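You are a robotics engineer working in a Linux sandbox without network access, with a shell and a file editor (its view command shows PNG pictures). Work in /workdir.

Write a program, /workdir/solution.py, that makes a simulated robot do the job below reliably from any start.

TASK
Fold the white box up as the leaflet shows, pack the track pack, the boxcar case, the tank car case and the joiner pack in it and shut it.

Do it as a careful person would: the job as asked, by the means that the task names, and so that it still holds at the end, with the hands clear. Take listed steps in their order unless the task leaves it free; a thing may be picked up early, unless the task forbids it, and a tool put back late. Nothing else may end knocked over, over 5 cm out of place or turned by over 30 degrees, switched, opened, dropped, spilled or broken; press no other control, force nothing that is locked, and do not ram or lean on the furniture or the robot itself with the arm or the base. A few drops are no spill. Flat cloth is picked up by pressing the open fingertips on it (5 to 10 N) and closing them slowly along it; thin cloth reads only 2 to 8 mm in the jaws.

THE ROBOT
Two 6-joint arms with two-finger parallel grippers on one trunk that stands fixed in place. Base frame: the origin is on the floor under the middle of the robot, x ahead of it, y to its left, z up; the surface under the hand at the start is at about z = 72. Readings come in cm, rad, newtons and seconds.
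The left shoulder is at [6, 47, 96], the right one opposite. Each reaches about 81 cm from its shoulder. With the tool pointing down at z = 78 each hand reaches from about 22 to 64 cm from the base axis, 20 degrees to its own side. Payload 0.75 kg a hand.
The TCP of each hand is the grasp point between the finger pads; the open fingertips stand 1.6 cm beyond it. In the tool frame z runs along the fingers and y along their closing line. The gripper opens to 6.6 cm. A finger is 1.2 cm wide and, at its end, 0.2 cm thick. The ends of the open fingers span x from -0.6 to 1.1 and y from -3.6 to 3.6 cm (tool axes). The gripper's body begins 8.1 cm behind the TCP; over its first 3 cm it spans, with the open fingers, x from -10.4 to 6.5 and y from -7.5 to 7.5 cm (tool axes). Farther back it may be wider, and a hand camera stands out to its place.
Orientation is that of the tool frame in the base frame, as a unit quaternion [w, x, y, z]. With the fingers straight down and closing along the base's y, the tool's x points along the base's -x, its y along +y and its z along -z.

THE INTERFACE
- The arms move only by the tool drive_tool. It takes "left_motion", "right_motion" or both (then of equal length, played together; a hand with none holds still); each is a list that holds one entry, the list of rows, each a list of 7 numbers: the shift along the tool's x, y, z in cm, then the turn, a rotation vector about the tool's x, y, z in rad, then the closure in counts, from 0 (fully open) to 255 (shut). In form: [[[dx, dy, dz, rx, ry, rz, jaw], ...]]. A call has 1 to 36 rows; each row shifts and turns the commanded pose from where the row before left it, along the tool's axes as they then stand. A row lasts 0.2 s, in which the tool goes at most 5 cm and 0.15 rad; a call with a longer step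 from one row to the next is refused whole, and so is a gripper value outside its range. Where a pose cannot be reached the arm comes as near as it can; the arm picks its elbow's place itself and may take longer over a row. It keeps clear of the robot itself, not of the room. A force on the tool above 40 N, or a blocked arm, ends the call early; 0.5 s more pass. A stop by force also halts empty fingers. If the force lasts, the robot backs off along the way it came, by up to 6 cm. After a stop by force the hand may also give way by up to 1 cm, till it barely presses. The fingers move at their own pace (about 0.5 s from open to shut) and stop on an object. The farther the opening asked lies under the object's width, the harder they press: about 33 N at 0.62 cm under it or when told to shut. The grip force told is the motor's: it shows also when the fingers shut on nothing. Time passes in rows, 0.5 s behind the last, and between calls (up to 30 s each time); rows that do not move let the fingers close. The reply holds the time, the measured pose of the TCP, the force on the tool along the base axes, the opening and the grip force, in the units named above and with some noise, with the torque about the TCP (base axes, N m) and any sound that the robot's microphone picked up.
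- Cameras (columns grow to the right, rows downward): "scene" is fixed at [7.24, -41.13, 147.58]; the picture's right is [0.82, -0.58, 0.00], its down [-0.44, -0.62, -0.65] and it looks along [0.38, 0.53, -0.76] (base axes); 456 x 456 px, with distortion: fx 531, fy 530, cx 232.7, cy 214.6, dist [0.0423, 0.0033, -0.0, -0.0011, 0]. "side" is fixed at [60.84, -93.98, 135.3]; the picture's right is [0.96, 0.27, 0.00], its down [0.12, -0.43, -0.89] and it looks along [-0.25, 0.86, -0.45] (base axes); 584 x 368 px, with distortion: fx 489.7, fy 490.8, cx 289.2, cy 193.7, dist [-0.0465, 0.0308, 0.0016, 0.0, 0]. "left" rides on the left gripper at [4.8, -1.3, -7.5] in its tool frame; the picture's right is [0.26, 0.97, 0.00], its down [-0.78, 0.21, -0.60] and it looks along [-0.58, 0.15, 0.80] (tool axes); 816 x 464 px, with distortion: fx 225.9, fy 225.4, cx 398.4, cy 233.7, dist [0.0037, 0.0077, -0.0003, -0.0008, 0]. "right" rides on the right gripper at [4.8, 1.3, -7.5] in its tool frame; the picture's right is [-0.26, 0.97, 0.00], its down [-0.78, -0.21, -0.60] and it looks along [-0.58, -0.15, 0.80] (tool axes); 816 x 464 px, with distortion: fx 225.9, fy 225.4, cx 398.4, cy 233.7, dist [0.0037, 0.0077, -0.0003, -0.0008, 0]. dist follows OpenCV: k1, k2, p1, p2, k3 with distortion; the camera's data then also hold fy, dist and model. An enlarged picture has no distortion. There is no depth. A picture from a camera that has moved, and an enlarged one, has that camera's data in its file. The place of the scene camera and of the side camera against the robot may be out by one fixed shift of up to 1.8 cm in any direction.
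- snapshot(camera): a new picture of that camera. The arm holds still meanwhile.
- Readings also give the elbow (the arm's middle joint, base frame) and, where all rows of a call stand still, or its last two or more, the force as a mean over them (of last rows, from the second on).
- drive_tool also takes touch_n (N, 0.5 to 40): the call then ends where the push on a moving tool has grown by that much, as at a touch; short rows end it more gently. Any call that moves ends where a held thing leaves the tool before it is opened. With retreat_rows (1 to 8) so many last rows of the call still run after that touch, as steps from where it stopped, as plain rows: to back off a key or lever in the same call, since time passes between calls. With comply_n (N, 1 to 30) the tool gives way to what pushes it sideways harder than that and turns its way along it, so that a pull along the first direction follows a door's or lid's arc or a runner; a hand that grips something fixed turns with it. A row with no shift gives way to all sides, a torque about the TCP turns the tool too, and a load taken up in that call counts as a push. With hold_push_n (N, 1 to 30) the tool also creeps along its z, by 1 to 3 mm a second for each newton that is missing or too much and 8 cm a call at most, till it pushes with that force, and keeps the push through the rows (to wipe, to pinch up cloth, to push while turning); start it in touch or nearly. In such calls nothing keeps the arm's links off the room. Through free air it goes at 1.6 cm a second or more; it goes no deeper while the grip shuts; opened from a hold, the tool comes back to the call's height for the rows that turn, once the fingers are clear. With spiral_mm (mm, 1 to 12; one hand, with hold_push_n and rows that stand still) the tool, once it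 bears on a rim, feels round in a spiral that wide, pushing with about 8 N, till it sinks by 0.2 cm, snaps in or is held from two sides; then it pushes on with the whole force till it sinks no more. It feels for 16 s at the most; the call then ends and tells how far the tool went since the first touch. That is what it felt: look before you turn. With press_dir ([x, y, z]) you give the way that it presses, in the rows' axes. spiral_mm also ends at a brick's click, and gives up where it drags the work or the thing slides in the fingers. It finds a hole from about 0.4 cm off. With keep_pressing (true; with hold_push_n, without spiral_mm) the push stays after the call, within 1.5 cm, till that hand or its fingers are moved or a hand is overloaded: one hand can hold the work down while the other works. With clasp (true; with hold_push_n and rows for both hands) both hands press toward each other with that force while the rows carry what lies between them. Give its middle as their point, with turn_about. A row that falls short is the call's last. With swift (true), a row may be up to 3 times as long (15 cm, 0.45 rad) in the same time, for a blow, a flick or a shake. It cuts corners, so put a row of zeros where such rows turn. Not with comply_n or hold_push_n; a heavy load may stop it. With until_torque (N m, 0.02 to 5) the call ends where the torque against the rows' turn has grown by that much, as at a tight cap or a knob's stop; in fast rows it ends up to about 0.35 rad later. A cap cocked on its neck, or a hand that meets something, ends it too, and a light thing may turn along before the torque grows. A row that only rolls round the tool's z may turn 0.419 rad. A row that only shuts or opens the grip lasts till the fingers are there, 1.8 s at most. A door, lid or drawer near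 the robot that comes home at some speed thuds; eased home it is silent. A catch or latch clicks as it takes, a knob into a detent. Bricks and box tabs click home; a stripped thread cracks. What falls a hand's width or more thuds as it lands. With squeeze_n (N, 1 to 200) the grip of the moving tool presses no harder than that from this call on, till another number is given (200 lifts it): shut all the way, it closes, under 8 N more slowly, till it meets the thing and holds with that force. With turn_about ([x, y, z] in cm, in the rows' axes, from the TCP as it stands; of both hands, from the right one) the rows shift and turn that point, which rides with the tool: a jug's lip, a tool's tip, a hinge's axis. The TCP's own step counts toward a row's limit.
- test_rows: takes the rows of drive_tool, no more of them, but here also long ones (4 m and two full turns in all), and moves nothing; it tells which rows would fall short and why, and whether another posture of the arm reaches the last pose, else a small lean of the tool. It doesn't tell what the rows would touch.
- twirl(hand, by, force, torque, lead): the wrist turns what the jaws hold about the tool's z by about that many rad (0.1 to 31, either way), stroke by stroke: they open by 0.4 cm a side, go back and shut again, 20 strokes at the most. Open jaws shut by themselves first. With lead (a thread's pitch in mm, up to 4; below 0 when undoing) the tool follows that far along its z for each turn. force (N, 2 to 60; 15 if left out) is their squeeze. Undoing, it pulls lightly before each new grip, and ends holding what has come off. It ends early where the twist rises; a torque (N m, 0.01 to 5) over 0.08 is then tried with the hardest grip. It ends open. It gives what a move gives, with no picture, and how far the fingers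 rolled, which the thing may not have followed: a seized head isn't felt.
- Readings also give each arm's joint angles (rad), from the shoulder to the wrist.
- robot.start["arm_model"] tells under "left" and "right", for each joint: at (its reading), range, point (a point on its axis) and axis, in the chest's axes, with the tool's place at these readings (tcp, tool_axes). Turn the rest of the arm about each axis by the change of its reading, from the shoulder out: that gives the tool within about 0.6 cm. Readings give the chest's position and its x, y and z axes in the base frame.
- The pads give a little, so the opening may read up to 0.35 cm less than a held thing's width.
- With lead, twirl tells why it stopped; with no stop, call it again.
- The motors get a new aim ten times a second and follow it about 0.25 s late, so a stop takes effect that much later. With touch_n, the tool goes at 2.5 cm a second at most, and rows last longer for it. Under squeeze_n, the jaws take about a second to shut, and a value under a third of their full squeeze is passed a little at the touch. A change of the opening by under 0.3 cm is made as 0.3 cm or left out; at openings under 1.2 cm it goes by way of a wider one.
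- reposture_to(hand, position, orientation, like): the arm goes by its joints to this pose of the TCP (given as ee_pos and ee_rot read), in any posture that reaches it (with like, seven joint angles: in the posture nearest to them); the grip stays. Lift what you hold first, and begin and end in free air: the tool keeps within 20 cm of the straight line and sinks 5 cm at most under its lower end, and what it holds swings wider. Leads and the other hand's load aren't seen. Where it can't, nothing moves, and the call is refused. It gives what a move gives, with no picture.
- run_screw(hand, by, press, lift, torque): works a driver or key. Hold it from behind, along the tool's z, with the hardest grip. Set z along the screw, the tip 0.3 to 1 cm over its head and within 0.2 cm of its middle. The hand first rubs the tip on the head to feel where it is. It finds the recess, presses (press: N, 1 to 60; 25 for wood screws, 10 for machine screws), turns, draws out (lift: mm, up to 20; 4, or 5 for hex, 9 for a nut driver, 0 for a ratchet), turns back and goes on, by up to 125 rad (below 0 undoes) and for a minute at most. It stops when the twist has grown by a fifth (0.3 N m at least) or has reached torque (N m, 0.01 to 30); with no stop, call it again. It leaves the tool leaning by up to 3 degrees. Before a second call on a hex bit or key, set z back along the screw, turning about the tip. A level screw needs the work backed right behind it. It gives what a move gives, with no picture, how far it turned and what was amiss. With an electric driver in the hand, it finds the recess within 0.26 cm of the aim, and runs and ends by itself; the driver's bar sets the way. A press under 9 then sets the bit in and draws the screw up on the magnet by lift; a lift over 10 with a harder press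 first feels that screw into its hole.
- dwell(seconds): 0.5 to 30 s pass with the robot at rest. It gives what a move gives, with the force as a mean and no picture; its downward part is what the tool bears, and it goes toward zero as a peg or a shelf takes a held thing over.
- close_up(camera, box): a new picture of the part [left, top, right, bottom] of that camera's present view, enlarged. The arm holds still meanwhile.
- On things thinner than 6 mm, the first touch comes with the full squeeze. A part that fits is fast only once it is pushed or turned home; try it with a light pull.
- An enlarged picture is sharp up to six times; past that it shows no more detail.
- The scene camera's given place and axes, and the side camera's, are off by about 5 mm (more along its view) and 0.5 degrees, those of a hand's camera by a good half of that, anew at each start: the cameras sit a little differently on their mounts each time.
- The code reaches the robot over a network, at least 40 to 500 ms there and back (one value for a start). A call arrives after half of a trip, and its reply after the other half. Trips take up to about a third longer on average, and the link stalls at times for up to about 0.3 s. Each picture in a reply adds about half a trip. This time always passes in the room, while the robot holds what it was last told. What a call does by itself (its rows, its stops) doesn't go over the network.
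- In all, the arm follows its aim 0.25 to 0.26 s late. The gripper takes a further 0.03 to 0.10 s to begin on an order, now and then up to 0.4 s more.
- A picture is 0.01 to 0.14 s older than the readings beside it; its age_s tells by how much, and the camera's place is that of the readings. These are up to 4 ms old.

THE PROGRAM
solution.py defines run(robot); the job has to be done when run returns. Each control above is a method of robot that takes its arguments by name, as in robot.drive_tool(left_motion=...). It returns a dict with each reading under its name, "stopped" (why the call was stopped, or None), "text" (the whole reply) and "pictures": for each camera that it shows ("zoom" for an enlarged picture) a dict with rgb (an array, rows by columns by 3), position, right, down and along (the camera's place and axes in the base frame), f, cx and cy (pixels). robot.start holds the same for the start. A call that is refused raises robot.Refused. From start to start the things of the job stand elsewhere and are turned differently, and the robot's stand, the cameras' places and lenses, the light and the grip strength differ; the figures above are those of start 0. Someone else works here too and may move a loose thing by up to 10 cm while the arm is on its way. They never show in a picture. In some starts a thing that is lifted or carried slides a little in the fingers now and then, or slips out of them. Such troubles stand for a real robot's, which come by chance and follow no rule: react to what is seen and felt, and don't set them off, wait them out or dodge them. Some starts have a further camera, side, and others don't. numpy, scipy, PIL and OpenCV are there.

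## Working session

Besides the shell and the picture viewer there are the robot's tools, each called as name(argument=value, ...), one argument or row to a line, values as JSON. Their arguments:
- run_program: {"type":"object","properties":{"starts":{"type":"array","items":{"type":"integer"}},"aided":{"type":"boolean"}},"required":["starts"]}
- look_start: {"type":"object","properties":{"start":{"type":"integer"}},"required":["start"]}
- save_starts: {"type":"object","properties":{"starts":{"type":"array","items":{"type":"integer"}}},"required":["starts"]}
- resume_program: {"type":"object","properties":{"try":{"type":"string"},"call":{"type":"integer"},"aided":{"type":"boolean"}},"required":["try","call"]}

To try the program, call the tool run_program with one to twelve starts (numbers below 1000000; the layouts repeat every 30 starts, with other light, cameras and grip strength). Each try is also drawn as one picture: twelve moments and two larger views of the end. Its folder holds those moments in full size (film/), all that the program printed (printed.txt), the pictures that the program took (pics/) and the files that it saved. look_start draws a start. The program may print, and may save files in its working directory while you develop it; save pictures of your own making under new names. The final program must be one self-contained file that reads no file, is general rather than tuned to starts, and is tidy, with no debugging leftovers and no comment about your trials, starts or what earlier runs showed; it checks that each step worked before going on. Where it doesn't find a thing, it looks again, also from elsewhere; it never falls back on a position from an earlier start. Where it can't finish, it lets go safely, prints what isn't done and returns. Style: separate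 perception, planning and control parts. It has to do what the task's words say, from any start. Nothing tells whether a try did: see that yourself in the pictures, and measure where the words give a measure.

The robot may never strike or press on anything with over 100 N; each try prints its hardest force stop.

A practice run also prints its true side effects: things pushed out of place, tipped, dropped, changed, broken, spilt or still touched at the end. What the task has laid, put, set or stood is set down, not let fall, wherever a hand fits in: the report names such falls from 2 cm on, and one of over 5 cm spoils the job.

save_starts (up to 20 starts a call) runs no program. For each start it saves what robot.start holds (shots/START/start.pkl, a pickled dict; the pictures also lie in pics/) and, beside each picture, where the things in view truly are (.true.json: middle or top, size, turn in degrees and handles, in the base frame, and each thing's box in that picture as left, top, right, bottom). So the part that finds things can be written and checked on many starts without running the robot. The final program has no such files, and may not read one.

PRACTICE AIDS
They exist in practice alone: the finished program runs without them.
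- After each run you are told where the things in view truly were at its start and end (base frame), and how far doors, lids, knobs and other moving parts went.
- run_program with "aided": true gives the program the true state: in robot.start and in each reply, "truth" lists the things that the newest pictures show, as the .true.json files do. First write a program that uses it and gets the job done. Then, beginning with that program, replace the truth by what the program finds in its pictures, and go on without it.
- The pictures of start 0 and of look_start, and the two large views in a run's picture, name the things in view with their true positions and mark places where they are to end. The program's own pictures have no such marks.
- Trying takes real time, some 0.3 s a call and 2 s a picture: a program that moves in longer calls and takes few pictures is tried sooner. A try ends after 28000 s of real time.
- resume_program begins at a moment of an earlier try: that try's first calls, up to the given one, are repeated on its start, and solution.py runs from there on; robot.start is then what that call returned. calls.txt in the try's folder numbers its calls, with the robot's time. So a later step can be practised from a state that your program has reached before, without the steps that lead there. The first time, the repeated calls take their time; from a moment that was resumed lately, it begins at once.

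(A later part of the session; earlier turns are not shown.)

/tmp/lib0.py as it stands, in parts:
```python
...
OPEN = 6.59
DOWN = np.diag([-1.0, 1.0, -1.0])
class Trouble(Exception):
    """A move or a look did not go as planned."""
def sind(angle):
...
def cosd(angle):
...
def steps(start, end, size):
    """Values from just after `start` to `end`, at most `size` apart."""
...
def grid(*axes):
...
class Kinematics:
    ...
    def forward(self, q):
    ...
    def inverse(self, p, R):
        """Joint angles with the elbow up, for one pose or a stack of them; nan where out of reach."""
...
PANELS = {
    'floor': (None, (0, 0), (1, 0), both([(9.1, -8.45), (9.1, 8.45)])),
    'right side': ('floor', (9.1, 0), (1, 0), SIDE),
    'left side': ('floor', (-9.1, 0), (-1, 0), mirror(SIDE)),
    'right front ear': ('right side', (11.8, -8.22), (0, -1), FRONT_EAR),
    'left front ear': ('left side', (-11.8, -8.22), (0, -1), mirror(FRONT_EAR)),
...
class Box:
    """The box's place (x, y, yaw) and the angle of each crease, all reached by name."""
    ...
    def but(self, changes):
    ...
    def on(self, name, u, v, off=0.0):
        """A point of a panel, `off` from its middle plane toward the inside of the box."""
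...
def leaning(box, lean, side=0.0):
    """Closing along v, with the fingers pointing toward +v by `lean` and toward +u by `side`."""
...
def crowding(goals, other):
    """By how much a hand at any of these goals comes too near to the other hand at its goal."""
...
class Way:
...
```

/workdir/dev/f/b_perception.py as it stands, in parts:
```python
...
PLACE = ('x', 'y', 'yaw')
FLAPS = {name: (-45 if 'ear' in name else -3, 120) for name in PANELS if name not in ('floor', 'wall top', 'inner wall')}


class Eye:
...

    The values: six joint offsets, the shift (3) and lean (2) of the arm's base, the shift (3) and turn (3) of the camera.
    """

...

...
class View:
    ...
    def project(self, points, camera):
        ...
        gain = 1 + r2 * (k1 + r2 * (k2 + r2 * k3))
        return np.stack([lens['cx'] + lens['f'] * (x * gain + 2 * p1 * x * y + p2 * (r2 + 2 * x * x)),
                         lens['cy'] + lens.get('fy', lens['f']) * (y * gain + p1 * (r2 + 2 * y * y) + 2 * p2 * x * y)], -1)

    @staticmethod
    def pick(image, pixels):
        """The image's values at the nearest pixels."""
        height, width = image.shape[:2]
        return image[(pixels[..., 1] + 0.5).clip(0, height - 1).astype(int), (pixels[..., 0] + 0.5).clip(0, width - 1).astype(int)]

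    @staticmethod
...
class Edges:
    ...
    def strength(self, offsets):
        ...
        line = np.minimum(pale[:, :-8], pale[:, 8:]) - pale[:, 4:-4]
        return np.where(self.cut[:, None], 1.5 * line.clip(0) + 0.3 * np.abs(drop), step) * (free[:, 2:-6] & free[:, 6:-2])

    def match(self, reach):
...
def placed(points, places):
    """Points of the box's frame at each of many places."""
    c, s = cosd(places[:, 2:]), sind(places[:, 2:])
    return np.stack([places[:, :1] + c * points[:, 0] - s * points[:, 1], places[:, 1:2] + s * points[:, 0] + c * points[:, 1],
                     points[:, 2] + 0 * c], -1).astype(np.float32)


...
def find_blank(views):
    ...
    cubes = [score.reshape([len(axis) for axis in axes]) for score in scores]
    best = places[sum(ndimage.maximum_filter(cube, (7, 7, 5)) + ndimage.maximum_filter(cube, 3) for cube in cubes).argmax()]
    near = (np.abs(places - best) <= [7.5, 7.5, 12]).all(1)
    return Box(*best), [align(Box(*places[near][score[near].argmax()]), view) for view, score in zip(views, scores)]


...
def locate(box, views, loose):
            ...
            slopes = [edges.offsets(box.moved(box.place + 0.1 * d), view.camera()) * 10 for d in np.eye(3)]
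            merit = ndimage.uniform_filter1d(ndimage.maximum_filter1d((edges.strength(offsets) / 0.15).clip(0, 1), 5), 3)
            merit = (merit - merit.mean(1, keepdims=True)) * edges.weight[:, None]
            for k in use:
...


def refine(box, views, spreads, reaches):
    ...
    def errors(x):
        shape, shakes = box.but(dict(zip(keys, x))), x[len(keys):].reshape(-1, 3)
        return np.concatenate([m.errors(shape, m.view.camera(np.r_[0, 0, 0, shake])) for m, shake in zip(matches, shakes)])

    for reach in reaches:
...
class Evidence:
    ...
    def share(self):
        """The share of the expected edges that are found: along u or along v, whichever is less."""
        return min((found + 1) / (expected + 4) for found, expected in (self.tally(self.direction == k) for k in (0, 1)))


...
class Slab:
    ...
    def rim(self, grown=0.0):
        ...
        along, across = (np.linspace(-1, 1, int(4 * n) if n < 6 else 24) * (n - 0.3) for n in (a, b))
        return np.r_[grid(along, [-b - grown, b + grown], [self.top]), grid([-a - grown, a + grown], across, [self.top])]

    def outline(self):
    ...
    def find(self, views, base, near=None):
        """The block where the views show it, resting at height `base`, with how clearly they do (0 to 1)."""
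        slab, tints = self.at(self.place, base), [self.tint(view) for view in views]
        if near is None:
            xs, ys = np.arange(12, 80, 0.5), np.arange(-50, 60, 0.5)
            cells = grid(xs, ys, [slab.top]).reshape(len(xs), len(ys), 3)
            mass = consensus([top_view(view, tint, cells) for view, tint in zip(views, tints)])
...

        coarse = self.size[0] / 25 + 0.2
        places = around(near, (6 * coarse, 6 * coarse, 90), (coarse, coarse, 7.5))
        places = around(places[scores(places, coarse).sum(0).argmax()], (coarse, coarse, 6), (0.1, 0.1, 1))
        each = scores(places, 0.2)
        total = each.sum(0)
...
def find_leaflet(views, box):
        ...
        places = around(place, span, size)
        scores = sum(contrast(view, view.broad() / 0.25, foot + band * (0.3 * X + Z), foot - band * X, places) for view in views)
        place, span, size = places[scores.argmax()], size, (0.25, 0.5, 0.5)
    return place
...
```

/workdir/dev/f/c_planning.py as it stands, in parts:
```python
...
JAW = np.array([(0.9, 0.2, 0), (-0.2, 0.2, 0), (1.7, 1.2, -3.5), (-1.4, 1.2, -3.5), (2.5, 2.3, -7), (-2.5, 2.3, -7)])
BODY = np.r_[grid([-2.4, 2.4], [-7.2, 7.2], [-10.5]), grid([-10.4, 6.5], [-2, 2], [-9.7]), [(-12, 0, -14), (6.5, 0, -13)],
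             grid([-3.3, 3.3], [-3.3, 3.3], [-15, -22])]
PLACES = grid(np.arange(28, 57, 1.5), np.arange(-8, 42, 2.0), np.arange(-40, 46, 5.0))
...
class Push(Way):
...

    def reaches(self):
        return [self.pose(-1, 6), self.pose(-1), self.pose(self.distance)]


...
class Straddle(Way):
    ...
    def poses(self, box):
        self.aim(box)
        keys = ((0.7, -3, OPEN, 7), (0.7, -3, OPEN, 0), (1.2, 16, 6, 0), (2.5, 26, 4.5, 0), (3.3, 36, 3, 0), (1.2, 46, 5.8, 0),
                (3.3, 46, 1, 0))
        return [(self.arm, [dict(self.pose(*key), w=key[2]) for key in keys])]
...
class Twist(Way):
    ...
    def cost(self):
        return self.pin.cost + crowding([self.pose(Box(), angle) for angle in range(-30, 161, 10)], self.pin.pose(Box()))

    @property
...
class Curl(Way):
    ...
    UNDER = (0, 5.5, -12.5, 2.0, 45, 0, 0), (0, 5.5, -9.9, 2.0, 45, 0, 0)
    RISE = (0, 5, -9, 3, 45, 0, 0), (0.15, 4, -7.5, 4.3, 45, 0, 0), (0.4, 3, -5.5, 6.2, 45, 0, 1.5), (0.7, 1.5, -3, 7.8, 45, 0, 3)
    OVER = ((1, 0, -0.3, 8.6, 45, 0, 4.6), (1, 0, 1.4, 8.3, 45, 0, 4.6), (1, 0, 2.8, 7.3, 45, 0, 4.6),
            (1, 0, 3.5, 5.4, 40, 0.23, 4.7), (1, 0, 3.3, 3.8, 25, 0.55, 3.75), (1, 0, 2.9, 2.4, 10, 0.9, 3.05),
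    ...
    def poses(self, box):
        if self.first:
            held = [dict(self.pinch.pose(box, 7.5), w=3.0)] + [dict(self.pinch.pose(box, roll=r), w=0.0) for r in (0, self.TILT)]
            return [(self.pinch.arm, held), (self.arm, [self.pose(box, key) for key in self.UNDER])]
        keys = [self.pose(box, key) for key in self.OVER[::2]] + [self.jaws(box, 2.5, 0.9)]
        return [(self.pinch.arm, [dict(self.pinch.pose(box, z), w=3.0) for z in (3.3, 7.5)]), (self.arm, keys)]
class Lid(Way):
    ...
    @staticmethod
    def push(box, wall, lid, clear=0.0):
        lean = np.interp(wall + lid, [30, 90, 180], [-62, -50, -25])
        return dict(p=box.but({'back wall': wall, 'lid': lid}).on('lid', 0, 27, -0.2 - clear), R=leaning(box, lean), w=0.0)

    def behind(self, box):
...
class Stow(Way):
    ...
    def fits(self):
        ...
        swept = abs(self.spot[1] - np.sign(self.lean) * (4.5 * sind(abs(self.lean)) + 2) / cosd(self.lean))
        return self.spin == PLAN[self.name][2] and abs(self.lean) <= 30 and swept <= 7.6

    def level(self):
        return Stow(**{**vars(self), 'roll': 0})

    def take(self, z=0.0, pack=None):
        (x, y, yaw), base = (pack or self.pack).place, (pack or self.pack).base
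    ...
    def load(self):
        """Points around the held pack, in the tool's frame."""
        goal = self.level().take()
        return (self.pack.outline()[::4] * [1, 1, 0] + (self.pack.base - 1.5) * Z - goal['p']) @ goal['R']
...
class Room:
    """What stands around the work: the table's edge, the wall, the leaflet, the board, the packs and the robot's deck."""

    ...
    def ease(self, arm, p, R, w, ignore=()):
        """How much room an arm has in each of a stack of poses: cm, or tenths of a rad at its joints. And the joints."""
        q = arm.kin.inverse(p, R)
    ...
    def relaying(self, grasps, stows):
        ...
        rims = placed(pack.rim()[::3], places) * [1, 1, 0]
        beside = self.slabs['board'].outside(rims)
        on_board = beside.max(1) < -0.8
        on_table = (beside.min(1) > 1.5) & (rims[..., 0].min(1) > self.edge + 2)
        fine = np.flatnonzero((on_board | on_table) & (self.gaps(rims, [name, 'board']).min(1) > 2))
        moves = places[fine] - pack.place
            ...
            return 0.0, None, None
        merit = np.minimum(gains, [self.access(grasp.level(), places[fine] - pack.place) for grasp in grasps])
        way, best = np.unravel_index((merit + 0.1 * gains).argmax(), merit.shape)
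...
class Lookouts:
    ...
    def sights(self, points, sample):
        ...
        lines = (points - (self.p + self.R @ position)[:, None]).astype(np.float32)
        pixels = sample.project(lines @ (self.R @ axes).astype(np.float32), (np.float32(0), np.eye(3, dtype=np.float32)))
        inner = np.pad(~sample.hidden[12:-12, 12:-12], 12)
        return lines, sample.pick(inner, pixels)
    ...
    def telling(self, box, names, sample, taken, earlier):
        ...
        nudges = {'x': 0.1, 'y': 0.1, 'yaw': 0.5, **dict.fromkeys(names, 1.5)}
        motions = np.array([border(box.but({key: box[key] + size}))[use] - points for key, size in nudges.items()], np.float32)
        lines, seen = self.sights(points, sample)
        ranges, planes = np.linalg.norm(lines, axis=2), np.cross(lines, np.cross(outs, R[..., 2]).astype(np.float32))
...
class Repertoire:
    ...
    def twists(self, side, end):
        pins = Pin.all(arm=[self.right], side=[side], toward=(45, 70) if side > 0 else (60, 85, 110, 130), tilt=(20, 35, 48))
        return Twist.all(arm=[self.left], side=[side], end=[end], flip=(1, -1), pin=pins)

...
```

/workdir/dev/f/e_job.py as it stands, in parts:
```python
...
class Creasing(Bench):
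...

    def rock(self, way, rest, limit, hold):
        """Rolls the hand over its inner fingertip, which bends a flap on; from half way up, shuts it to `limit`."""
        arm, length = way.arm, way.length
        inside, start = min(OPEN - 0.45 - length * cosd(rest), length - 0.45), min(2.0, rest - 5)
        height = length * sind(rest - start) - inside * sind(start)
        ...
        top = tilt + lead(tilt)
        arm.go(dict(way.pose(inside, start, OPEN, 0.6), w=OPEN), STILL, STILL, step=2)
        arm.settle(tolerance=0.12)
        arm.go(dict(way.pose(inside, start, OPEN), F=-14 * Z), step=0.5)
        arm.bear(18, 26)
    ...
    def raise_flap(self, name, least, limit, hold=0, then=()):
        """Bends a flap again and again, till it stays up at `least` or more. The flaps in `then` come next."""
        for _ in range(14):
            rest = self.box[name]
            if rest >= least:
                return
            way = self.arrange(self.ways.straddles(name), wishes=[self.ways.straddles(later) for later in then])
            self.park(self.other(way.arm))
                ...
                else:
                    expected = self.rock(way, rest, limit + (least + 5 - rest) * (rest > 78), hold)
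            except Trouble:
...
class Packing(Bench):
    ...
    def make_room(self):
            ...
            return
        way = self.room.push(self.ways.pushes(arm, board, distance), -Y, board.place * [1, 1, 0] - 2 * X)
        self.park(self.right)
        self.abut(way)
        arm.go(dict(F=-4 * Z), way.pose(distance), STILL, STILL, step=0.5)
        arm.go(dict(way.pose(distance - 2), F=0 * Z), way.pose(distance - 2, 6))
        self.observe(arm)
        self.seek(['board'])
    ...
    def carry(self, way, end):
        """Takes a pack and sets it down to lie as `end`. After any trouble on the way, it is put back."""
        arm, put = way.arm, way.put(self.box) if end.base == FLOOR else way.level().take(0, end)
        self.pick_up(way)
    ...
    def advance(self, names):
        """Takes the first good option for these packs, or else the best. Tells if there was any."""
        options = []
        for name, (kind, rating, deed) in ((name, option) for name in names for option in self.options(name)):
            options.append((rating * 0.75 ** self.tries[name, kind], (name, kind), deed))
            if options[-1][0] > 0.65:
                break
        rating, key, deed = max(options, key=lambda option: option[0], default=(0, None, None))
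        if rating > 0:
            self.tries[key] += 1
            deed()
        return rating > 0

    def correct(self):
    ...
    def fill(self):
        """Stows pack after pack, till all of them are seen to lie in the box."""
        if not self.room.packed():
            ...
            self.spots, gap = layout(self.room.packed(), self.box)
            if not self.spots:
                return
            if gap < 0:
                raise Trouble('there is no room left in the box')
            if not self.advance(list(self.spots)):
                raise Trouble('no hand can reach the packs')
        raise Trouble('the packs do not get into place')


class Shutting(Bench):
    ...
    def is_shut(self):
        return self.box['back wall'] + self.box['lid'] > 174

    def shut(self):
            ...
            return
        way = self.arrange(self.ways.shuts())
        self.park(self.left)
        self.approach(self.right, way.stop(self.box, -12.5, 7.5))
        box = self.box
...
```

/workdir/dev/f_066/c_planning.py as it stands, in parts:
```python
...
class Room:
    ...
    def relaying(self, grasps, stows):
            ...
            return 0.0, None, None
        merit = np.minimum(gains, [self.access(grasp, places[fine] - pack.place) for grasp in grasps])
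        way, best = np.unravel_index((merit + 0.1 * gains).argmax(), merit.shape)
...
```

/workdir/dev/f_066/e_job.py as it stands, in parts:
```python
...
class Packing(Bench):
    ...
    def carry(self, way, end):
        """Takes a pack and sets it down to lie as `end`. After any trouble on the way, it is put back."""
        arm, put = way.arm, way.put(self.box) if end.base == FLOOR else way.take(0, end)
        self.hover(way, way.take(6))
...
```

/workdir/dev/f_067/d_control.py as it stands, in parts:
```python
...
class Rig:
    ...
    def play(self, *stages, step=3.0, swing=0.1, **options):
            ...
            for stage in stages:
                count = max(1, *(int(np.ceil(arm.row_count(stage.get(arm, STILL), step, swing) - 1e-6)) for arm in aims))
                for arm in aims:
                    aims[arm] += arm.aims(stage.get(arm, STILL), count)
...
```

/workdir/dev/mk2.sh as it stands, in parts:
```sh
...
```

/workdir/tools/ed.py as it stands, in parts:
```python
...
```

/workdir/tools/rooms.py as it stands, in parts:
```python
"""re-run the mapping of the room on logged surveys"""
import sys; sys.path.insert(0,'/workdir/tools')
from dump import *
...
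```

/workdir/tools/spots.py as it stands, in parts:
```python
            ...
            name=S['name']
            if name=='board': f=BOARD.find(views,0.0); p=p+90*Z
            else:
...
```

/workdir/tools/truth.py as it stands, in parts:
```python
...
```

```bash
cd /workdir && cat > /tmp/e5.py <<'EOF'
import sys; sys.path.insert(0,'/workdir/tools')
from ed import *
# relays
sub(C,'''        beside = self.slabs['board'].outside(rims)
        on_board = beside.max(1) < -0.8
        on_table = (beside.min(1) > 1.5) & (rims[..., 0].min(1) > self.edge + 2)
''','''        beside, surely_table = self.slabs['board'].outside(rims), (self.edge + 2, self.slabs['board'].outline()[:, 1].min())
        on_board = beside.max(1) < -0.8
        on_table = (beside.min(1) > 1.5) & (rims[..., :2] > surely_table).all((1, 2))
''')
sub(C,"self.access(grasp.level(), places","self.access(grasp, places")
sub(C,'''    def level(self):
        return Stow(**{**vars(self), 'roll': 0})

''','')
sub(C,"goal = self.level().take()","goal = self.take()")
sub(C,"and abs(self.lean) <= 30 and swept <= 7.6","and abs(self.lean) <= 30 and abs(self.roll) <= 15 and swept <= 7.6")
sub(E,"way.level().take(0, end)","way.take(0, end)")
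# order
sub(E,'''        """Takes the first good option for these packs, or else the best. Tells if there was any."""
        options = []
        for name, (kind, rating, deed) in ((name, option) for name in names for option in self.options(name)):
            options.append((rating * 0.75 ** self.tries[name, kind], (name, kind), deed))
            if options[-1][0] > 0.65:
                break
        rating, key, deed = max(options, key=lambda option: option[0], default=(0, None, None))
        if rating > 0:
            self.tries[key] += 1
            deed()
        return rating > 0
''','''        """Gets on with the first of these packs that has a fair option, or else with the best. Tells if it could."""
        merit, choice = 0, None
        for name in names:
            for kind, rating, deed in self.options(name):
                if (rating := rating * 0.75 ** self.tries[name, kind]) > merit:
                    merit, choice = rating, (name, kind, deed)
                if merit > 0.65:
                    break
            if merit > 0.2:
                break
        if choice:
            self.tries[choice[:2]] += 1
            choice[2]()
        return bool(choice)
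''')
sub(E,'''        """Stows pack after pack, till all of them are seen to lie in the box."""''','''        """Stows pack after pack, till all of them are seen to lie in the box, at a place where it can be shut."""''')
sub(E,'''            if not self.spots:
                return
            if gap < 0:
                raise Trouble('there is no room left in the box')
            if not self.advance(list(self.spots)):
''','''            if not self.spots:
                seen = self.box
                self.arrange(self.ways.shuts())
                if self.box is seen:
                    return
            elif gap < 0:
                raise Trouble('there is no room left in the box')
            elif not self.advance(list(self.spots)):
''')
# shut
sub(E,"self.box['lid'] > 174","self.box['lid'] > 177")
sub(E,'''        way = self.arrange(self.ways.shuts())
        self.park(self.left)
''','''        ways = self.ways.shuts()
        way = self.room.choose(ways, self.box) if self.room.best(ways, self.box) > 0.1 else self.arrange(ways)
        self.park(self.left)
''')
# push
sub(E,'''        way = self.room.push(self.ways.pushes(arm, board, distance), -Y, board.place * [1, 1, 0] - 2 * X)
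        self.park(self.right)
        self.abut(way)
        arm.go(dict(F=-4 * Z), way.pose(distance), STILL, STILL, step=0.5)
        arm.go(dict(way.pose(distance - 2), F=0 * Z), way.pose(distance - 2, 6))
''','''        way = self.room.push(self.ways.pushes(arm, board, distance + 1.2), -Y, board.place * [1, 1, 0] - 2 * X)
        self.park(self.right)
        self.abut(way)
        arm.go(dict(F=-4 * Z))
        for depth in steps(0, way.distance, 0.8):
            arm.go(way.pose(depth), STILL, step=0.5)
            arm.bear(1, 8)
            if way.depth() > distance - 0.4:
                break
        back = way.depth() - 0.7
        arm.go(way.pose(back), dict(F=0 * Z), way.pose(back, 6))
''')
sub(C,'''    def reaches(self):
        return [self.pose(-1, 6), self.pose(-1), self.pose(self.distance)]
''','''    def depth(self):
        """How far the fingertips have got beyond where the edge was."""
        return (self.arm.pose()[0] - self.pose()['p']) @ self.inward

    def reaches(self):
        return [self.pose(-1, 6), self.pose(-1), self.pose(self.distance)]
''')
# rock
sub(E,"def rock(self, way, rest, limit, hold):","def rock(self, way, rest, limit, hold, gap):")
sub(E,"min(OPEN - 0.45 - length * cosd(rest), length - 0.45)","min(OPEN - gap - length * cosd(rest), length - 0.45)")
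sub(E,'''        arm.go(dict(way.pose(inside, start, OPEN, 0.6), w=OPEN), STILL, STILL, step=2)
        arm.settle(tolerance=0.12)
''','''        for z in length * sind(rest) + 0.6, 0.6:
            arm.go(dict(way.pose(inside, start, OPEN, z), w=OPEN), STILL, STILL, step=1.5)
            arm.settle(tolerance=0.12)
''')
sub(E,'''        for _ in range(14):
            rest = self.box[name]
            if rest >= least:
                return
''','''        rest, stalls = -np.inf, 0
        for _ in range(14):
            rest, stalls = self.box[name], stalls + (self.box[name] < rest + 3)
            if rest >= least:
                return
''')
sub(E,"limit + (least + 5 - rest) * (rest > 78), hold)","limit + (least + 5 - rest) * (rest > 78), hold, GAPS)")
s=open(E).read(); s=s.replace('''                    expected = self.rock(way, rest, limit + (least + 5 - rest) * (rest > 78), hold, GAPS)
''','''                    further = (least + 5 - rest) * (rest > 78)
                    expected = self.rock(way, rest, limit + further, hold, 0.75 if stalls % 2 else 0.45)
'''); open(E,'w').write(s)
EOF
python3 /tmp/e5.py; awk 'length>120{print FILENAME":"FNR": "length}' dev/f/*.py
```

```text
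dev/f/b_perception.py:8: 121
dev/f/b_perception.py:14: 122
dev/f/b_perception.py:82: 123
dev/f/b_perception.py:88: 131
dev/f/b_perception.py:208: 123
dev/f/b_perception.py:256: 127
dev/f/b_perception.py:298: 124
dev/f/b_perception.py:323: 121
dev/f/b_perception.py:338: 123
dev/f/b_perception.py:391: 121
dev/f/b_perception.py:479: 121
dev/f/b_perception.py:536: 129
dev/f/c_planning.py:6: 122
dev/f/c_planning.py:141: 127
dev/f/c_planning.py:166: 121
dev/f/c_planning.py:189: 130
dev/f/c_planning.py:210: 129
dev/f/c_planning.py:222: 123
dev/f/c_planning.py:386: 122
dev/f/c_planning.py:409: 121
dev/f/c_planning.py:467: 124
dev/f/c_planning.py:608: 121
dev/f/c_planning.py:646: 127
dev/f/c_planning.py:698: 125
dev/f/d_control.py:173: 121
```

```bash
cd /workdir && cat > /tmp/e6.py <<'EOF'
import sys; sys.path.insert(0,'/workdir/tools')
from ed import *
sub(B,"FLAPS = {name: (-45 if 'ear' in name else -3, 120) for name in PANELS if name not in ('floor', 'wall top', 'inner wall')}",
"FLAPS = {name: (-45 if 'ear' in name else -3, 120)\n         for name in PANELS if name not in ('floor', 'wall top', 'inner wall')}")
sub(B,"The values: six joint offsets, the shift (3) and lean (2) of the arm's base, the shift (3) and turn (3) of the camera.","The values: six joint offsets, shift (3) and lean (2) of the arm's base, shift (3) and turn (3) of the camera.")
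sub(B,'''        return np.stack([lens['cx'] + lens['f'] * (x * gain + 2 * p1 * x * y + p2 * (r2 + 2 * x * x)),
                         lens['cy'] + lens.get('fy', lens['f']) * (y * gain + p1 * (r2 + 2 * y * y) + 2 * p2 * x * y)], -1)
''','''        x, y = x * gain + 2 * p1 * x * y + p2 * (r2 + 2 * x * x), y * gain + p1 * (r2 + 2 * y * y) + 2 * p2 * x * y
        return np.stack([lens['cx'] + lens['f'] * x, lens['cy'] + lens.get('fy', lens['f']) * y], -1)
''')
sub(B,'''        height, width = image.shape[:2]
        return image[(pixels[..., 1] + 0.5).clip(0, height - 1).astype(int), (pixels[..., 0] + 0.5).clip(0, width - 1).astype(int)]
''','''        return image[tuple((pixels[..., 1 - k] + 0.5).clip(0, image.shape[k] - 1).astype(int) for k in (0, 1))]
''')
sub(B,'''        return np.where(self.cut[:, None], 1.5 * line.clip(0) + 0.3 * np.abs(drop), step) * (free[:, 2:-6] & free[:, 6:-2])
''','''        line = 1.5 * line.clip(0) + 0.3 * np.abs(drop)
        return np.where(self.cut[:, None], line, step) * (free[:, 2:-6] & free[:, 6:-2])
''')
sub(B,'''    c, s = cosd(places[:, 2:]), sind(places[:, 2:])
    return np.stack([places[:, :1] + c * points[:, 0] - s * points[:, 1], places[:, 1:2] + s * points[:, 0] + c * points[:, 1],
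                     points[:, 2] + 0 * c], -1).astype(np.float32)
''','''    (u, v, z), (x, y, yaw) = points.T, places.T[..., None]
    c, s = cosd(yaw), sind(yaw)
    return np.stack([x + c * u - s * v, y + s * u + c * v, z + 0 * c], -1).astype(np.float32)
''')
sub(B,'''    best = places[sum(ndimage.maximum_filter(cube, (7, 7, 5)) + ndimage.maximum_filter(cube, 3) for cube in cubes).argmax()]
''','''    best = places[sum(ndimage.maximum_filter(cube, size) for cube in cubes for size in ((7, 7, 5), 3)).argmax()]
''')
sub(B,'''            merit = ndimage.uniform_filter1d(ndimage.maximum_filter1d((edges.strength(offsets) / 0.15).clip(0, 1), 5), 3)
''','''            merit = (edges.strength(offsets) / 0.15).clip(0, 1)
            merit = ndimage.uniform_filter1d(ndimage.maximum_filter1d(merit, 5), 3)
''')
sub(B,'''        return np.concatenate([m.errors(shape, m.view.camera(np.r_[0, 0, 0, shake])) for m, shake in zip(matches, shakes)])
''','''        return np.concatenate([edges.errors(shape, edges.view.camera(np.r_[0, 0, 0, shake]))
                               for edges, shake in zip(matches, shakes)])
''')
sub(B,'''        return min((found + 1) / (expected + 4) for found, expected in (self.tally(self.direction == k) for k in (0, 1)))
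''','''        tallies = [self.tally(self.direction == k) for k in (0, 1)]
        return min((found + 1) / (expected + 4) for found, expected in tallies)
''')
sub(B,'''        return np.r_[grid(along, [-b - grown, b + grown], [self.top]), grid([-a - grown, a + grown], across, [self.top])]
''','''        a, b = a + grown, b + grown
        return np.r_[grid(along, [-b, b], [self.top]), grid([-a, a], across, [self.top])]
''')
sub(B,'''        scores = sum(contrast(view, view.broad() / 0.25, foot + band * (0.3 * X + Z), foot - band * X, places) for view in views)
''','''        sheet, table = foot + band * (0.3 * X + Z), foot - band * X
        scores = sum(contrast(view, view.broad() / 0.25, sheet, table, places) for view in views)
''')
sub(C,'''BODY = np.r_[grid([-2.4, 2.4], [-7.2, 7.2], [-10.5]), grid([-10.4, 6.5], [-2, 2], [-9.7]), [(-12, 0, -14), (6.5, 0, -13)],
             grid([-3.3, 3.3], [-3.3, 3.3], [-15, -22])]''','''BODY = np.r_[grid([-2.4, 2.4], [-7.2, 7.2], [-10.5]), grid([-10.4, 6.5], [-2, 2], [-9.7]),
             [(-12, 0, -14), (6.5, 0, -13)], grid([-3.3, 3.3], [-3.3, 3.3], [-15, -22])]''')
sub(C,'''(2.5, 26, 4.5, 0), (3.3, 36, 3, 0), (1.2, 46, 5.8, 0),
                (3.3, 46, 1, 0))''','''(2.5, 26, 4.5, 0), (3.3, 36, 3, 0),
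                (1.2, 46, 5.8, 0), (3.3, 46, 1, 0))''')
sub(C,'''        return self.pin.cost + crowding([self.pose(Box(), angle) for angle in range(-30, 161, 10)], self.pin.pose(Box()))
''','''        swing = [self.pose(Box(), angle) for angle in range(-30, 161, 10)]
        return self.pin.cost + crowding(swing, self.pin.pose(Box()))
''')
sub(C,'''    RISE = (0, 5, -9, 3, 45, 0, 0), (0.15, 4, -7.5, 4.3, 45, 0, 0), (0.4, 3, -5.5, 6.2, 45, 0, 1.5), (0.7, 1.5, -3, 7.8, 45, 0, 3)
''','''    RISE = ((0, 5, -9, 3, 45, 0, 0), (0.15, 4, -7.5, 4.3, 45, 0, 0), (0.4, 3, -5.5, 6.2, 45, 0, 1.5),
            (0.7, 1.5, -3, 7.8, 45, 0, 3))
''')
sub(C,'''            held = [dict(self.pinch.pose(box, 7.5), w=3.0)] + [dict(self.pinch.pose(box, roll=r), w=0.0) for r in (0, self.TILT)]
''','''            held = [dict(self.pinch.pose(box, 7.5), w=3.0)]
            held += [dict(self.pinch.pose(box, roll=roll), w=0.0) for roll in (0, self.TILT)]
''')
sub(C,'''    def push(box, wall, lid, clear=0.0):
        lean = np.interp(wall + lid, [30, 90, 180], [-62, -50, -25])
        return dict(p=box.but({'back wall': wall, 'lid': lid}).on('lid', 0, 27, -0.2 - clear), R=leaning(box, lean), w=0.0)
''','''    def push(box, wall, lid):
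        lean = np.interp(wall + lid, [30, 90, 180], [-62, -50, -25])
        return dict(p=box.but({'back wall': wall, 'lid': lid}).on('lid', 0, 27, -0.2), R=leaning(box, lean), w=0.0)
''')
sub(C,"What stands around the work: the table's edge, the wall, the leaflet, the board, the packs and the robot's deck.","What stands around the work: table edge, wall, leaflet, board, packs and the robot's own deck.")
sub(C,"How much room an arm has in each of a stack of poses: cm, or tenths of a rad at its joints. And the joints.","How much room an arm has in each of a stack of poses (cm, or 0.1 rad at its joints), and its joints.")
sub(C,'''        beside, surely_table = self.slabs['board'].outside(rims), (self.edge + 2, self.slabs['board'].outline()[:, 1].min())
        on_board = beside.max(1) < -0.8
        on_table = (beside.min(1) > 1.5) & (rims[..., :2] > surely_table).all((1, 2))
''','''        beside = self.slabs['board'].outside(rims)
        on_board, corner = beside.max(1) < -0.8, (self.edge + 2, self.slabs['board'].outline()[:, 1].min())
        on_table = (beside.min(1) > 1.5) & (rims[..., :2] > corner).all((1, 2))
''')
sub(C,'''        pixels = sample.project(lines @ (self.R @ axes).astype(np.float32), (np.float32(0), np.eye(3, dtype=np.float32)))
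''','''        camera = np.float32(0), np.eye(3, dtype=np.float32)
        pixels = sample.project(lines @ (self.R @ axes).astype(np.float32), camera)
''')
sub(C,'''        motions = np.array([border(box.but({key: box[key] + size}))[use] - points for key, size in nudges.items()], np.float32)
''','''        motions = np.float32([border(box.but({key: box[key] + size}))[use] - points for key, size in nudges.items()])
''')
sub(C,'''        pins = Pin.all(arm=[self.right], side=[side], toward=(45, 70) if side > 0 else (60, 85, 110, 130), tilt=(20, 35, 48))
''','''        bearings = (45, 70) if side > 0 else (60, 85, 110, 130)
        pins = Pin.all(arm=[self.right], side=[side], toward=bearings, tilt=(20, 35, 48))
''')
sub(D,'''                count = max(1, *(int(np.ceil(arm.row_count(stage.get(arm, STILL), step, swing) - 1e-6)) for arm in aims))
''','''                rows = max(arm.row_count(stage.get(arm, STILL), step, swing) for arm in aims)
                count = max(1, int(np.ceil(rows - 1e-6)))
''')
EOF
python3 /tmp/e6.py; awk 'length>120{print FILENAME":"FNR": "length}' dev/f/*.py; grep -n "clear)" dev/f/*.py; grep -n "def rock\|def abut" tools/sim.py; dev/mk2.sh && (OMP_NUM_THREADS=1 timeout 560 python3 tools/sim.py 14 -v > /tmp/o1.txt 2>&1 & OMP_NUM_THREADS=1 timeout 560 python3 tools/simpack.py 16 21 3 -v > /tmp/o2.txt 2>&1; wait); cut -c1-150 /tmp/o1.txt | grep -v "   obs"; cut -c1-150 /tmp/o2.txt | grep -v "   obs"
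```

```text
146:    def abut(s,way):
154:    def rock(s,*a): r=super().rock(*a); return r+8*(r>78)
LAYOUT 14
   room 6 17.5 16.4 90.0 89.5 [55.2 39.5  3.5] [55.35 39.    4.  ]
survey robot 192 cpu 31 [ 31.1  34.8 -16. ]
make_room robot 73 cpu 4 [ 31.5  34.8 -15.2]
   shift [ 31.5  34.8 -15.2] [ 27.5   22.5  -15.19]
   shift [ 28.4  22.2 -13.3] [ 27.5   24.   -13.33]
   !! raise_flapright side links-room left 2.3
raise_flapright side robot 318 cpu 15 [ 27.5  23.5 -13.2]
   shift [ 27.5  23.5 -13.2] [40. 24. 10.]
raise_flapleft side robot 203 cpu 14 [40.6 22.8 10.9]
   shift [40.6 22.8 10.9] [40. 28. 10.]
   shift [40.5 27.9 12.2] [39.5 23.5 -2.5]
fold_ears robot 301 cpu 26 [39.9 23.8 -3.6]
   shift [39.9 23.8 -3.6] [34. 22. -5.]
fold_front robot 100 cpu 8 [36.8  9.8  5.4]
   shift [36.8  9.8  5.4] [46. 14. 25.]
raise_flapright lid wing robot 170 cpu 11 [45.5 13.5 23.1]
raise_flapleft lid wing robot 126 cpu 6 [45.6 13.1 23.7]
raise_flaplid flap robot 82 cpu 4 [46.1 12.8 26.7]
   shift [46.1 12.8 26.7] [35.5 10.  10. ]
raise_back robot 118 cpu 12 [35.9  9.9  8.8]
Traceback (most recent call last):
  File "/tmp/lib0.py", line 2308, in bring
    go(dict(p=np.r_[arm.p[:2], way.CARRY + 1]))
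    ~~^^^^^^^^^^^^^^^^^^^^^^^^^^^^^^^^^^^^^^^^^
  File "/tmp/lib0.py", line 2305, in go
    raise Trouble(f'the {way.name} is not in the jaws')
Trouble: the track pack is not in the jaws
   carry track right 15 0 2.0 1.1 [-5.  0.]
carry track pack robot 30 cpu 6 [35.9  9.9  8.8]
Traceback (most recent call last):
  File "/tmp/lib0.py", line 2308, in bring
    go(dict(p=np.r_[arm.p[:2], way.CARRY + 1]))
    ~~^^^^^^^^^^^^^^^^^^^^^^^^^^^^^^^^^^^^^^^^^
  File "/tmp/lib0.py", line 2305, in go
    raise Trouble(f'the {way.name} is not in the jaws')
Trouble: the joiner pack is not in the jaws
Trying to pack the box: the track pack is not in the jaws
   carry track right 15 0 2.1 1.0 [-5.  0.]
   !! carry track pack drop track pack [31.55  9.64  0.69]
   carry boxca right 30 0 1.7 1.7 [-0.15 -2.35]
   RELAY tank  right -52 0 2.0 [47. -9. 67.] [ 31. -12. 112.] 0.0
   carry tank  left -30 0 1.4 1.4 [ 4.9  -2.35]
   RELAY joine right 15 8 1.7 [34. -4. 65.] [34. -6. 20.] 0.0
   carry joine left 15 0 1.7 1.7 [2.4  4.65]
carry joiner pack robot 288 cpu 24 [36.   9.7  5.4]
Traceback (most recent call last):
  File "/tmp/lib0.py", line 2308, in bring
    go(dict(p=np.r_[arm.p[:2], way.CARRY + 1]))
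    ~~^^^^^^^^^^^^^^^^^^^^^^^^^^^^^^^^^^^^^^^^^
  File "/tmp/lib0.py", line 2305, in go
    raise Trouble(f'the {way.name} is not in the jaws')
Trouble: the joiner pack is not in the jaws
Traceback (most recent call last):
  File "/tmp/lib0.py", line 2308, in bring
    go(dict(p=np.r_[arm.p[:2], way.CARRY + 1]))
    ~~^^^^^^^^^^^^^^^^^^^^^^^^^^^^^^^^^^^^^^^^^
  File "/tmp/lib0.py", line 2305, in go
    raise Trouble(f'the {way.name} is not in the jaws')
Trouble: the joiner pack is not in the jaws
Trying to pack the box: the joiner pack is not in the jaws
   carry joine left 15 0 1.7 1.7 [2.4 4.6]
carry joiner pack robot 48 cpu 3 [36.   9.5  5.1]
LAYOUT 16
Traceback (most recent call last):
  File "/tmp/lib0.py", line 2290, in pick_up
    self.sight(way)
    ~~~~~~~~~~^^^^^
  File "/tmp/lib0.py", line 2281, in sight
    raise Trouble(f'the {way.name} has moved')
Trouble: the joiner pack has moved
   box [39.  10.5  5. ]
   carry track right 30 -8 0.7 0.7 [-5.  0.]
   carry boxca left -30 0 1.3 1.3 [-0.15 -2.35]
   RELAY tank  right -52 0 2.0 [ 49.  -6. -94.] [ 44.  -6. -72.] 0.6
   carry tank  left -30 0 1.4 1.4 [ 4.89 -2.34]
   RELAY joine right -45 -15 0.1 [63. -6. 84.] [ 44.  -6. 197.] 0.6
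carry joiner pack robot 262 cpu 26 [38.7 11.2  3.3]
Trying to fill: the joiner pack has moved
   RELAY joine right 45 15 0.1 [63. -6. 84.] [ 43.  -6. 197.] 0.6
   carry joine left 30 0 1.6 1.5 [2.4 4.5]
   shift [38.6 11.7  5.8] [39.  10.5  5. ]
carry joiner pack robot 147 cpu 13 [38.7 10.1  6.4]
True shut 1.6 [39. 10.  6.] {'trsto': 1, 'bosto': 1, 'tarel': 1, 'tasto': 1, 'jorel': 2, 'josto': 1} robot 433 cpu 48
LAYOUT 21
   box [38.5 10.  10. ]
   carry track right 30 0 1.8 1.8 [-5.  0.]
   RELAY tank  right -15 15 0.9 [ 52.  -6. -68.] [ 46.  -6. -45.] 0.6
   RELAY boxca left -52 0 0.4 [ 58.  -3. -61.] [ 55.  12. -83.] 0.0
   carry boxca left -15 0 1.5 1.5 [-0.15 -2.35]
   carry tank  left -30 0 1.3 1.3 [ 4.9  -2.35]
   RELAY joine right -45 0 2.1 [ 39. -12. -70.] [  40.   -9. -160.] 0.6
   carry joine left 30 0 1.7 1.4 [2.4  5.09]
carry joiner pack robot 405 cpu 32 [38.4  9.8 11. ]
True shut 2.0 [38. 10. 11.] {'trsto': 1, 'tarel': 1, 'borel': 1, 'bosto': 1, 'tasto': 1, 'jorel': 1, 'josto': 1} robot 406 cpu 39
LAYOUT 3
   box [32.5 14.5 -7.5]
   carry track right 30 0 1.8 1.3 [-5.  0.]
   carry boxca left -15 0 1.5 1.5 [-0.15 -2.35]
   carry tank  left -30 0 1.2 1.2 [ 4.9  -2.35]
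   RELAY joine right 30 0 1.9 [54. -6. 75.] [48. -2. 30.] 0.6
   carry joine left 30 0 1.6 1.6 [2.4 4.5]
   shift [ 32.4  15.2 -11.1] [32.5 14.5 -7.5]
carry joiner pack robot 355 cpu 34 [32.7 14.4 -7.9]
True shut 0.5 [33. 14. -8.] {'trsto': 1, 'bosto': 1, 'tasto': 1, 'jorel': 1, 'josto': 1} robot 356 cpu 41
```

```bash
cd /workdir && tail -12 /tmp/o1.txt | cut -c1-170; cat > /tmp/cal.py <<'EOF'
import sys; sys.argv=sys.argv[:1]
exec(compile(open('/workdir/tools/sim.py').read().split("if __name__==")[0],'sim','exec')); V=False
for n in 14,3:
    m=Sim(n); j=Dry(m); j.survey()
    for a in j.arms:
        print(n,a.name,[ (m.eyes[a.name].kin.forward(a.kin.inverse(np.array(p,float),DOWN))[0]-p).round(2).tolist() for p in ([40,0,1],[36,10,1],[45,-8,1])])
EOF
(OMP_NUM_THREADS=1 python3 /tmp/cal.py & OMP_NUM_THREADS=1 python3 tools/spots.py tan,tra,box,joi,boa 067_start74 067_start82 066_start68; wait)
```

```text
Trouble: the joiner pack is not in the jaws
Traceback (most recent call last):
  File "/tmp/lib0.py", line 2308, in bring
    go(dict(p=np.r_[arm.p[:2], way.CARRY + 1]))
    ~~^^^^^^^^^^^^^^^^^^^^^^^^^^^^^^^^^^^^^^^^^
  File "/tmp/lib0.py", line 2305, in go
    raise Trouble(f'the {way.name} is not in the jaws')
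Trouble: the joiner pack is not in the jaws
Trying to pack the box: the joiner pack is not in the jaws
   obs carry joiner pack left 2 0.8s [36.   9.5  5.1] {'x': 0.0, 'y': -0.1, 'yaw': 0.1}
   carry joine left 15 0 1.7 1.7 [2.4 4.6]
carry joiner pack robot 48 cpu 3 [36.   9.5  5.1]
board multi 8 unseen 1 clear [0.29 0.46 0.62] err [0.31 0.38 0.39] yaw [0.21 0.35 0.35]
boxcar case single 5 unseen 0 clear [0.94 0.95 0.99] err [0.21 0.34 0.35] yaw [0.77 2.25 2.65]
boxcar case multi 14 unseen 0 clear [0.9  0.96 0.98] err [0.19 0.29 0.31] yaw [0.82 1.54 2.21]
joiner pack single 1 unseen 0 clear [1. 1. 1.] err [0.03 0.03 0.03] yaw [0.3 0.3 0.3]
joiner pack multi 14 unseen 0 clear [0.99 1.   1.  ] err [0.13 0.48 0.5 ] yaw [0.5  0.94 1.23]
tank car case single 5 unseen 0 clear [0.93 0.96 1.  ] err [0.28 0.45 0.48] yaw [0.37 0.66 0.7 ]
tank car case multi 14 unseen 0 clear [0.85 0.86 1.  ] err [0.2  0.32 0.43] yaw [0.78 1.45 1.53]
track pack single 1 unseen 0 clear [0.92 0.92 0.92] err [0.09 0.09 0.09] yaw [0.71 0.71 0.71]
track pack multi 14 unseen 0 clear [0.65 0.77 0.98] err [0.16 0.3  0.33] yaw [0.37 0.85 0.97]
067_start82 105 board 2 0.0 [ 0.29  3.93 -7.84 89.3 ]
   room 6 17.5 16.4 90.0 89.5 [55.2 39.5  3.5] [55.35 39.    4.  ]
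14 left [[-0.03, 0.11, -0.07], [-0.02, 0.09, -0.04], [nan, nan, nan]]
14 right [[-0.01, 0.04, -0.02], [nan, nan, nan], [-0.01, 0.04, -0.03]]
3 left [[-0.11, 0.06, -0.03], [-0.11, 0.06, -0.04], [nan, nan, nan]]
3 right [[-0.1, -0.01, -0.06], [nan, nan, nan], [-0.09, -0.0, -0.08]]
```

```bash
cd /workdir && cat > /tmp/cal.py <<'EOF'
import sys; sys.argv=sys.argv[:1]
exec(compile(open('/workdir/tools/sim.py').read().split("if __name__==")[0],'sim','exec')); V=False
_s=Bench.spot
def spot(s,name,views,near=None):
    ok=_s(s,name,views,near); g=s.room.slabs.get(name); t=s.m.room.slabs[name]
    if g and s.views: print(s.m.tag,name,ok,len(views),'%.2f'%g.clearness,g.base,g.place-t.place,flush=True)
    return ok
Bench.spot=spot
class D(Dry):
    def fill(s): s.seek(PACKS); raise SystemExit
m=Sim(14); j=D(m); j.work()
EOF
OMP_NUM_THREADS=1 python3 /tmp/cal.py
```

```text
   room 6 17.5 16.4 90.0 89.5 [55.2 39.5  3.5] [55.35 39.    4.  ]
make_room board True 2 0.57 0.0 [   0.04   -0.1  -180.  ]
make_room track pack True 2 1.00 0.6 [-0.06 -0.1   0.  ]
make_room boxcar case True 2 1.00 0.6 [-0.02 -0.15 -0.33]
make_room tank car case True 2 0.75 0.6 [ 0.07 -0.11  0.36]
make_room joiner pack True 2 1.00 0.6 [-0.07 -0.12  0.31]
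raise_flapright side board True 2 0.36 0.0 [   3.28   -7.84 -270.  ]
raise_flapright side track pack True 2 0.89 0 [-0.08  0.11  0.17]
raise_flapright side boxcar case True 2 1.00 0.6 [ 0.03 -0.11  0.  ]
raise_flapright side tank car case True 2 1.00 0.6 [ 0.03 -0.11  0.06]
raise_flapright side joiner pack True 2 1.00 0 [-0.01 -0.1   0.2 ]
   !! raise_flapright side links-room left 2.3
   obs raise_flapright lid wing left 2 0.8s [45.8 13.2 25.5] {'x': -0.1, 'y': -0.1, 'yaw': -0.1, 'right lid wing': 2.4}
raise_back track pack True 2 0.66 0 [0.02 0.2  1.  ]
raise_back boxcar case True 2 0.97 0.6 [ 0.08 -0.13  0.  ]
raise_back tank car case True 2 1.00 0.6 [ 0.02 -0.08  0.2 ]
raise_back joiner pack True 2 0.95 0 [-0.27  0.    0.17]
```

```bash
cd /workdir && cat > /tmp/e7.py <<'EOF'
import sys; sys.path.insert(0,'/workdir/tools')
from ed import *
sub(B,'''        slab, tints = self.at(self.place, base), [self.tint(view) for view in views]
        if near is None:
''','''        slab, tints = self.at(self.place, base), [self.tint(view) for view in views]
        coarse, spin = self.size[0] / 25 + 0.2, 90 if near is None else 30
        if near is None:
''')
sub(B,'''        coarse = self.size[0] / 25 + 0.2
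        places = around(near, (6 * coarse, 6 * coarse, 90), (coarse, coarse, 7.5))
        places = around(places[scores(places, coarse).sum(0).argmax()], (coarse, coarse, 6), (0.1, 0.1, 1))
''','''        places = around(near, (6 * coarse, 6 * coarse, spin), (coarse, coarse, 7.5))
        merit = scores(places, coarse).sum(0) - np.linalg.norm((places - near)[:, :2], axis=1) / 200
        places = around(places[merit.argmax()], (coarse, coarse, 6), (0.1, 0.1, 1))
''')
sub('/workdir/tools/spots.py',"f=BOARD.find(views,0.0); p=p+90*Z","p=p+90*Z; f=BOARD.find(views,0.0,p+[1,3,8])")
EOF
python3 /tmp/e7.py; R=$(cd runs; ls -d 066_* 067_* | while read r; do [ -f $r/log.pkl ] && echo $r; done); (OMP_NUM_THREADS=1 python3 /tmp/cal.py > /tmp/o1.txt & OMP_NUM_THREADS=1 python3 tools/spots.py tan,tra,box,joi,boa $R > /tmp/o2.txt; wait); cat /tmp/o1.txt; head -30 /tmp/o2.txt
```

```text
   room 6 17.5 16.4 90.0 89.5 [55.2 39.5  3.5] [55.35 39.    4.  ]
make_room board True 2 0.57 0.0 [   0.04   -0.1  -180.  ]
make_room track pack True 2 1.00 0.6 [-0.06 -0.1   0.  ]
make_room boxcar case True 2 1.00 0.6 [-0.02 -0.15 -0.33]
make_room tank car case True 2 0.75 0.6 [ 0.07 -0.11  0.36]
make_room joiner pack True 2 1.00 0.6 [-0.07 -0.12  0.31]
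raise_flapright side board True 2 0.68 0.0 [   0.     -0.12 -180.  ]
raise_flapright side track pack True 2 1.00 0.6 [-0.03 -0.1  -0.5 ]
raise_flapright side boxcar case True 2 1.00 0.6 [ 0.03 -0.11  0.  ]
raise_flapright side tank car case True 2 1.00 0.6 [ 0.03 -0.11  0.06]
raise_flapright side joiner pack True 2 1.00 0.6 [-0.03 -0.1  -0.26]
   !! raise_flapright side links-room left 2.3
raise_flapleft side board False 2 0.68 0.0 [   0.     -0.12 -180.  ]
raise_flapleft side board True 2 0.69 0.0 [  -0.02   -0.09 -180.  ]
raise_flapleft side track pack True 2 1.00 0.6 [-0.02 -0.12  0.  ]
raise_flapleft side boxcar case True 2 1.00 0.6 [ 0.08 -0.11  0.  ]
raise_flapleft side tank car case True 2 1.00 0.6 [ 0.04 -0.15  0.3 ]
raise_flapleft side joiner pack True 2 1.00 0.6 [-0.05 -0.09 -0.11]
   obs raise_flapleft side left 2 1.3s [39.7 28.2 10.9] {'x': -0.0, 'y': -0.1, 'yaw': 0.0, 'left side': -2.3}
raise_flapright lid wing board True 2 0.56 0.0 [  -0.11   -0.06 -180.  ]
raise_flapright lid wing track pack True 2 1.00 0.6 [-0.03 -0.05  0.  ]
raise_flapright lid wing boxcar case True 2 0.98 0.6 [ 0.08 -0.11 -0.25]
raise_flapright lid wing tank car case True 2 1.00 0.6 [ 0.02 -0.08  0.2 ]
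raise_flapright lid wing joiner pack True 2 1.00 0.6 [-0.05 -0.09 -0.14]
   obs raise_flapright lid wing left 4 3.5s [46.1 16.  23. ] {'x': 0.0, 'y': -0.1, 'yaw': 0.0, 'right lid wing': -0.0}
   obs raise_flapleft lid wing left 2 1.0s [45.6 15.3 22.8] {'x': 0.0, 'y': -0.1, 'yaw': -0.1, 'left lid wing': 17.7}
   obs raise_flaplid flap left 2 0.9s [45.9 14.5 21.6] {'x': -0.0, 'y': -0.1, 'yaw': -0.0, 'lid flap': -3.5}
raise_back board True 2 0.50 0.0 [  -0.03   -0.18 -180.  ]
raise_back track pack True 2 1.00 0.6 [-0.03 -0.05  0.  ]
raise_back boxcar case True 2 0.98 0.6 [ 0.1  -0.11  0.  ]
raise_back tank car case True 2 1.00 0.6 [ 0.02 -0.08  0.2 ]
raise_back joiner pack True 2 1.00 0.6 [-0.05 -0.09 -0.14]
raise_back track pack True 2 1.00 0.6 [-0.03 -0.05  0.  ]
raise_back boxcar case True 2 0.98 0.6 [ 0.07 -0.11 -0.08]
raise_back tank car case True 2 1.00 0.6 [ 0.02 -0.08  0.2 ]
raise_back joiner pack True 2 1.00 0.6 [-0.05 -0.09 -0.14]
board multi 20 unseen 0 clear [0.33 0.47 0.61] err [0.28 0.36 0.44] yaw [0.5 0.5 0.5]
boxcar case single 43 unseen 0 clear [0.72 0.84 0.98] err [0.21 0.34 0.54] yaw [0.77 2.25 4.25]
boxcar case multi 77 unseen 0 clear [0.32 0.75 0.97] err [0.16 0.37 2.69] yaw [ 0.76  2.23 89.14]
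joiner pack single 19 unseen 0 clear [0.73 0.75 1.  ] err [0.2  0.61 1.27] yaw [0.59 1.57 2.22]
joiner pack multi 74 unseen 0 clear [0.36 0.95 1.  ] err [0.22 0.47 1.02] yaw [0.57 1.28 7.2 ]
tank car case single 44 unseen 0 clear [0.64 0.84 0.98] err [0.26 0.39 0.48] yaw [0.88 1.85 3.08]
tank car case multi 73 unseen 1 clear [0.02 0.81 1.  ] err [0.2  0.35 1.1 ] yaw [0.69 1.41 2.3 ]
track pack single 11 unseen 0 clear [0.65 0.74 0.82] err [0.24 0.34 0.4 ] yaw [0.71 1.14 1.26]
track pack multi 74 unseen 4 clear [0.   0.62 0.92] err [0.17 0.33 0.7 ] yaw [0.52 1.32 3.2 ]
066_start65 879 track pack 3 0.2 [  0.    -8.28  -0.29 -89.2 ]
066_start65 879 tank car case 3 0.2 [  0.02 -29.94 -27.31 -81.61]
066_start72 844 boxcar case 3 0.2 [ 0.32 -1.71 -2.08 89.14]
066_start76 1183 track pack 3 0.2 [ 0.34  0.54 -0.44 -3.2 ]
066_start76 1183 boxcar case 3 0.2 [ 0.71  0.12  1.06 -0.7 ]
066_start76 1187 joiner pack 2 0.6 [0.52 0.95 0.37 1.3 ]
066_start76 1189 joiner pack 1 0.6 [ 0.73  0.76  0.52 -0.2 ]
066_start76 1209 joiner pack 2 0.6 [ 0.36  0.07  0.23 -7.2 ]
066_start76 1214 joiner pack 1 0.6 [ 0.73  0.29 -1.23  1.8 ]
066_start76 1236 joiner pack 3 0.2 [0.76 0.13 0.6  0.8 ]
066_start77 1487 track pack 2 0.2 [ 0.38 -0.06 -0.07 -2.08]
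066_start77 1487 boxcar case 2 0.2 [0.67 0.76 0.01 2.42]
066_start77 1487 tank car case 2 0.2 [ 0.55  0.03  0.93 -1.08]
066_start82 909 boxcar case 3 0.2 [ 0.71 -0.1   1.07 -1.54]
066_start82 953 track pack 3 0.2 [  0.07  -0.19  -3.79 -11.45]
066_start82 953 boxcar case 3 0.2 [ 0.41 -0.09  1.12 -0.54]
066_start82 953 tank car case 3 0.2 [ 0.61 -0.12  1.09 -0.54]
066_start82 965 track pack 3 0.2 [ 0.18 -1.51 -0.21 18.96]
066_start82 1012 track pack 2 0.2 [  0.21  -0.75  -0.27 -27.87]
067_start24 97 boxcar case 1 0.2 [0.81 0.08 0.01 4.25]
```

```bash
cd /workdir && cat > dev/cap.py <<'EOF'


T0=time.time(); _logged=Rig.call
def capped(self,name,**k):
    if time.time()-T0>8000: raise SystemError('time cap')
    return _logged(self,name,**k)
Rig.call=capped
EOF
dev/mk2.sh hook.py hy.py cap.py && rm -rf dev/f_068 && cp -r dev/f dev/f_068 && tail -8 solution.py; free -m
```

```text
    finally: save(robot,obs=OBS,app=APP,states=STATES,spots=SPOTS)


T0=time.time(); _logged=Rig.call
def capped(self,name,**k):
    if time.time()-T0>8000: raise SystemError('time cap')
    return _logged(self,name,**k)
Rig.call=capped
               total        used        free      shared  buff/cache   available
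Mem:            3984         408        3104          13         711        3576
Swap:              0           0           0
```

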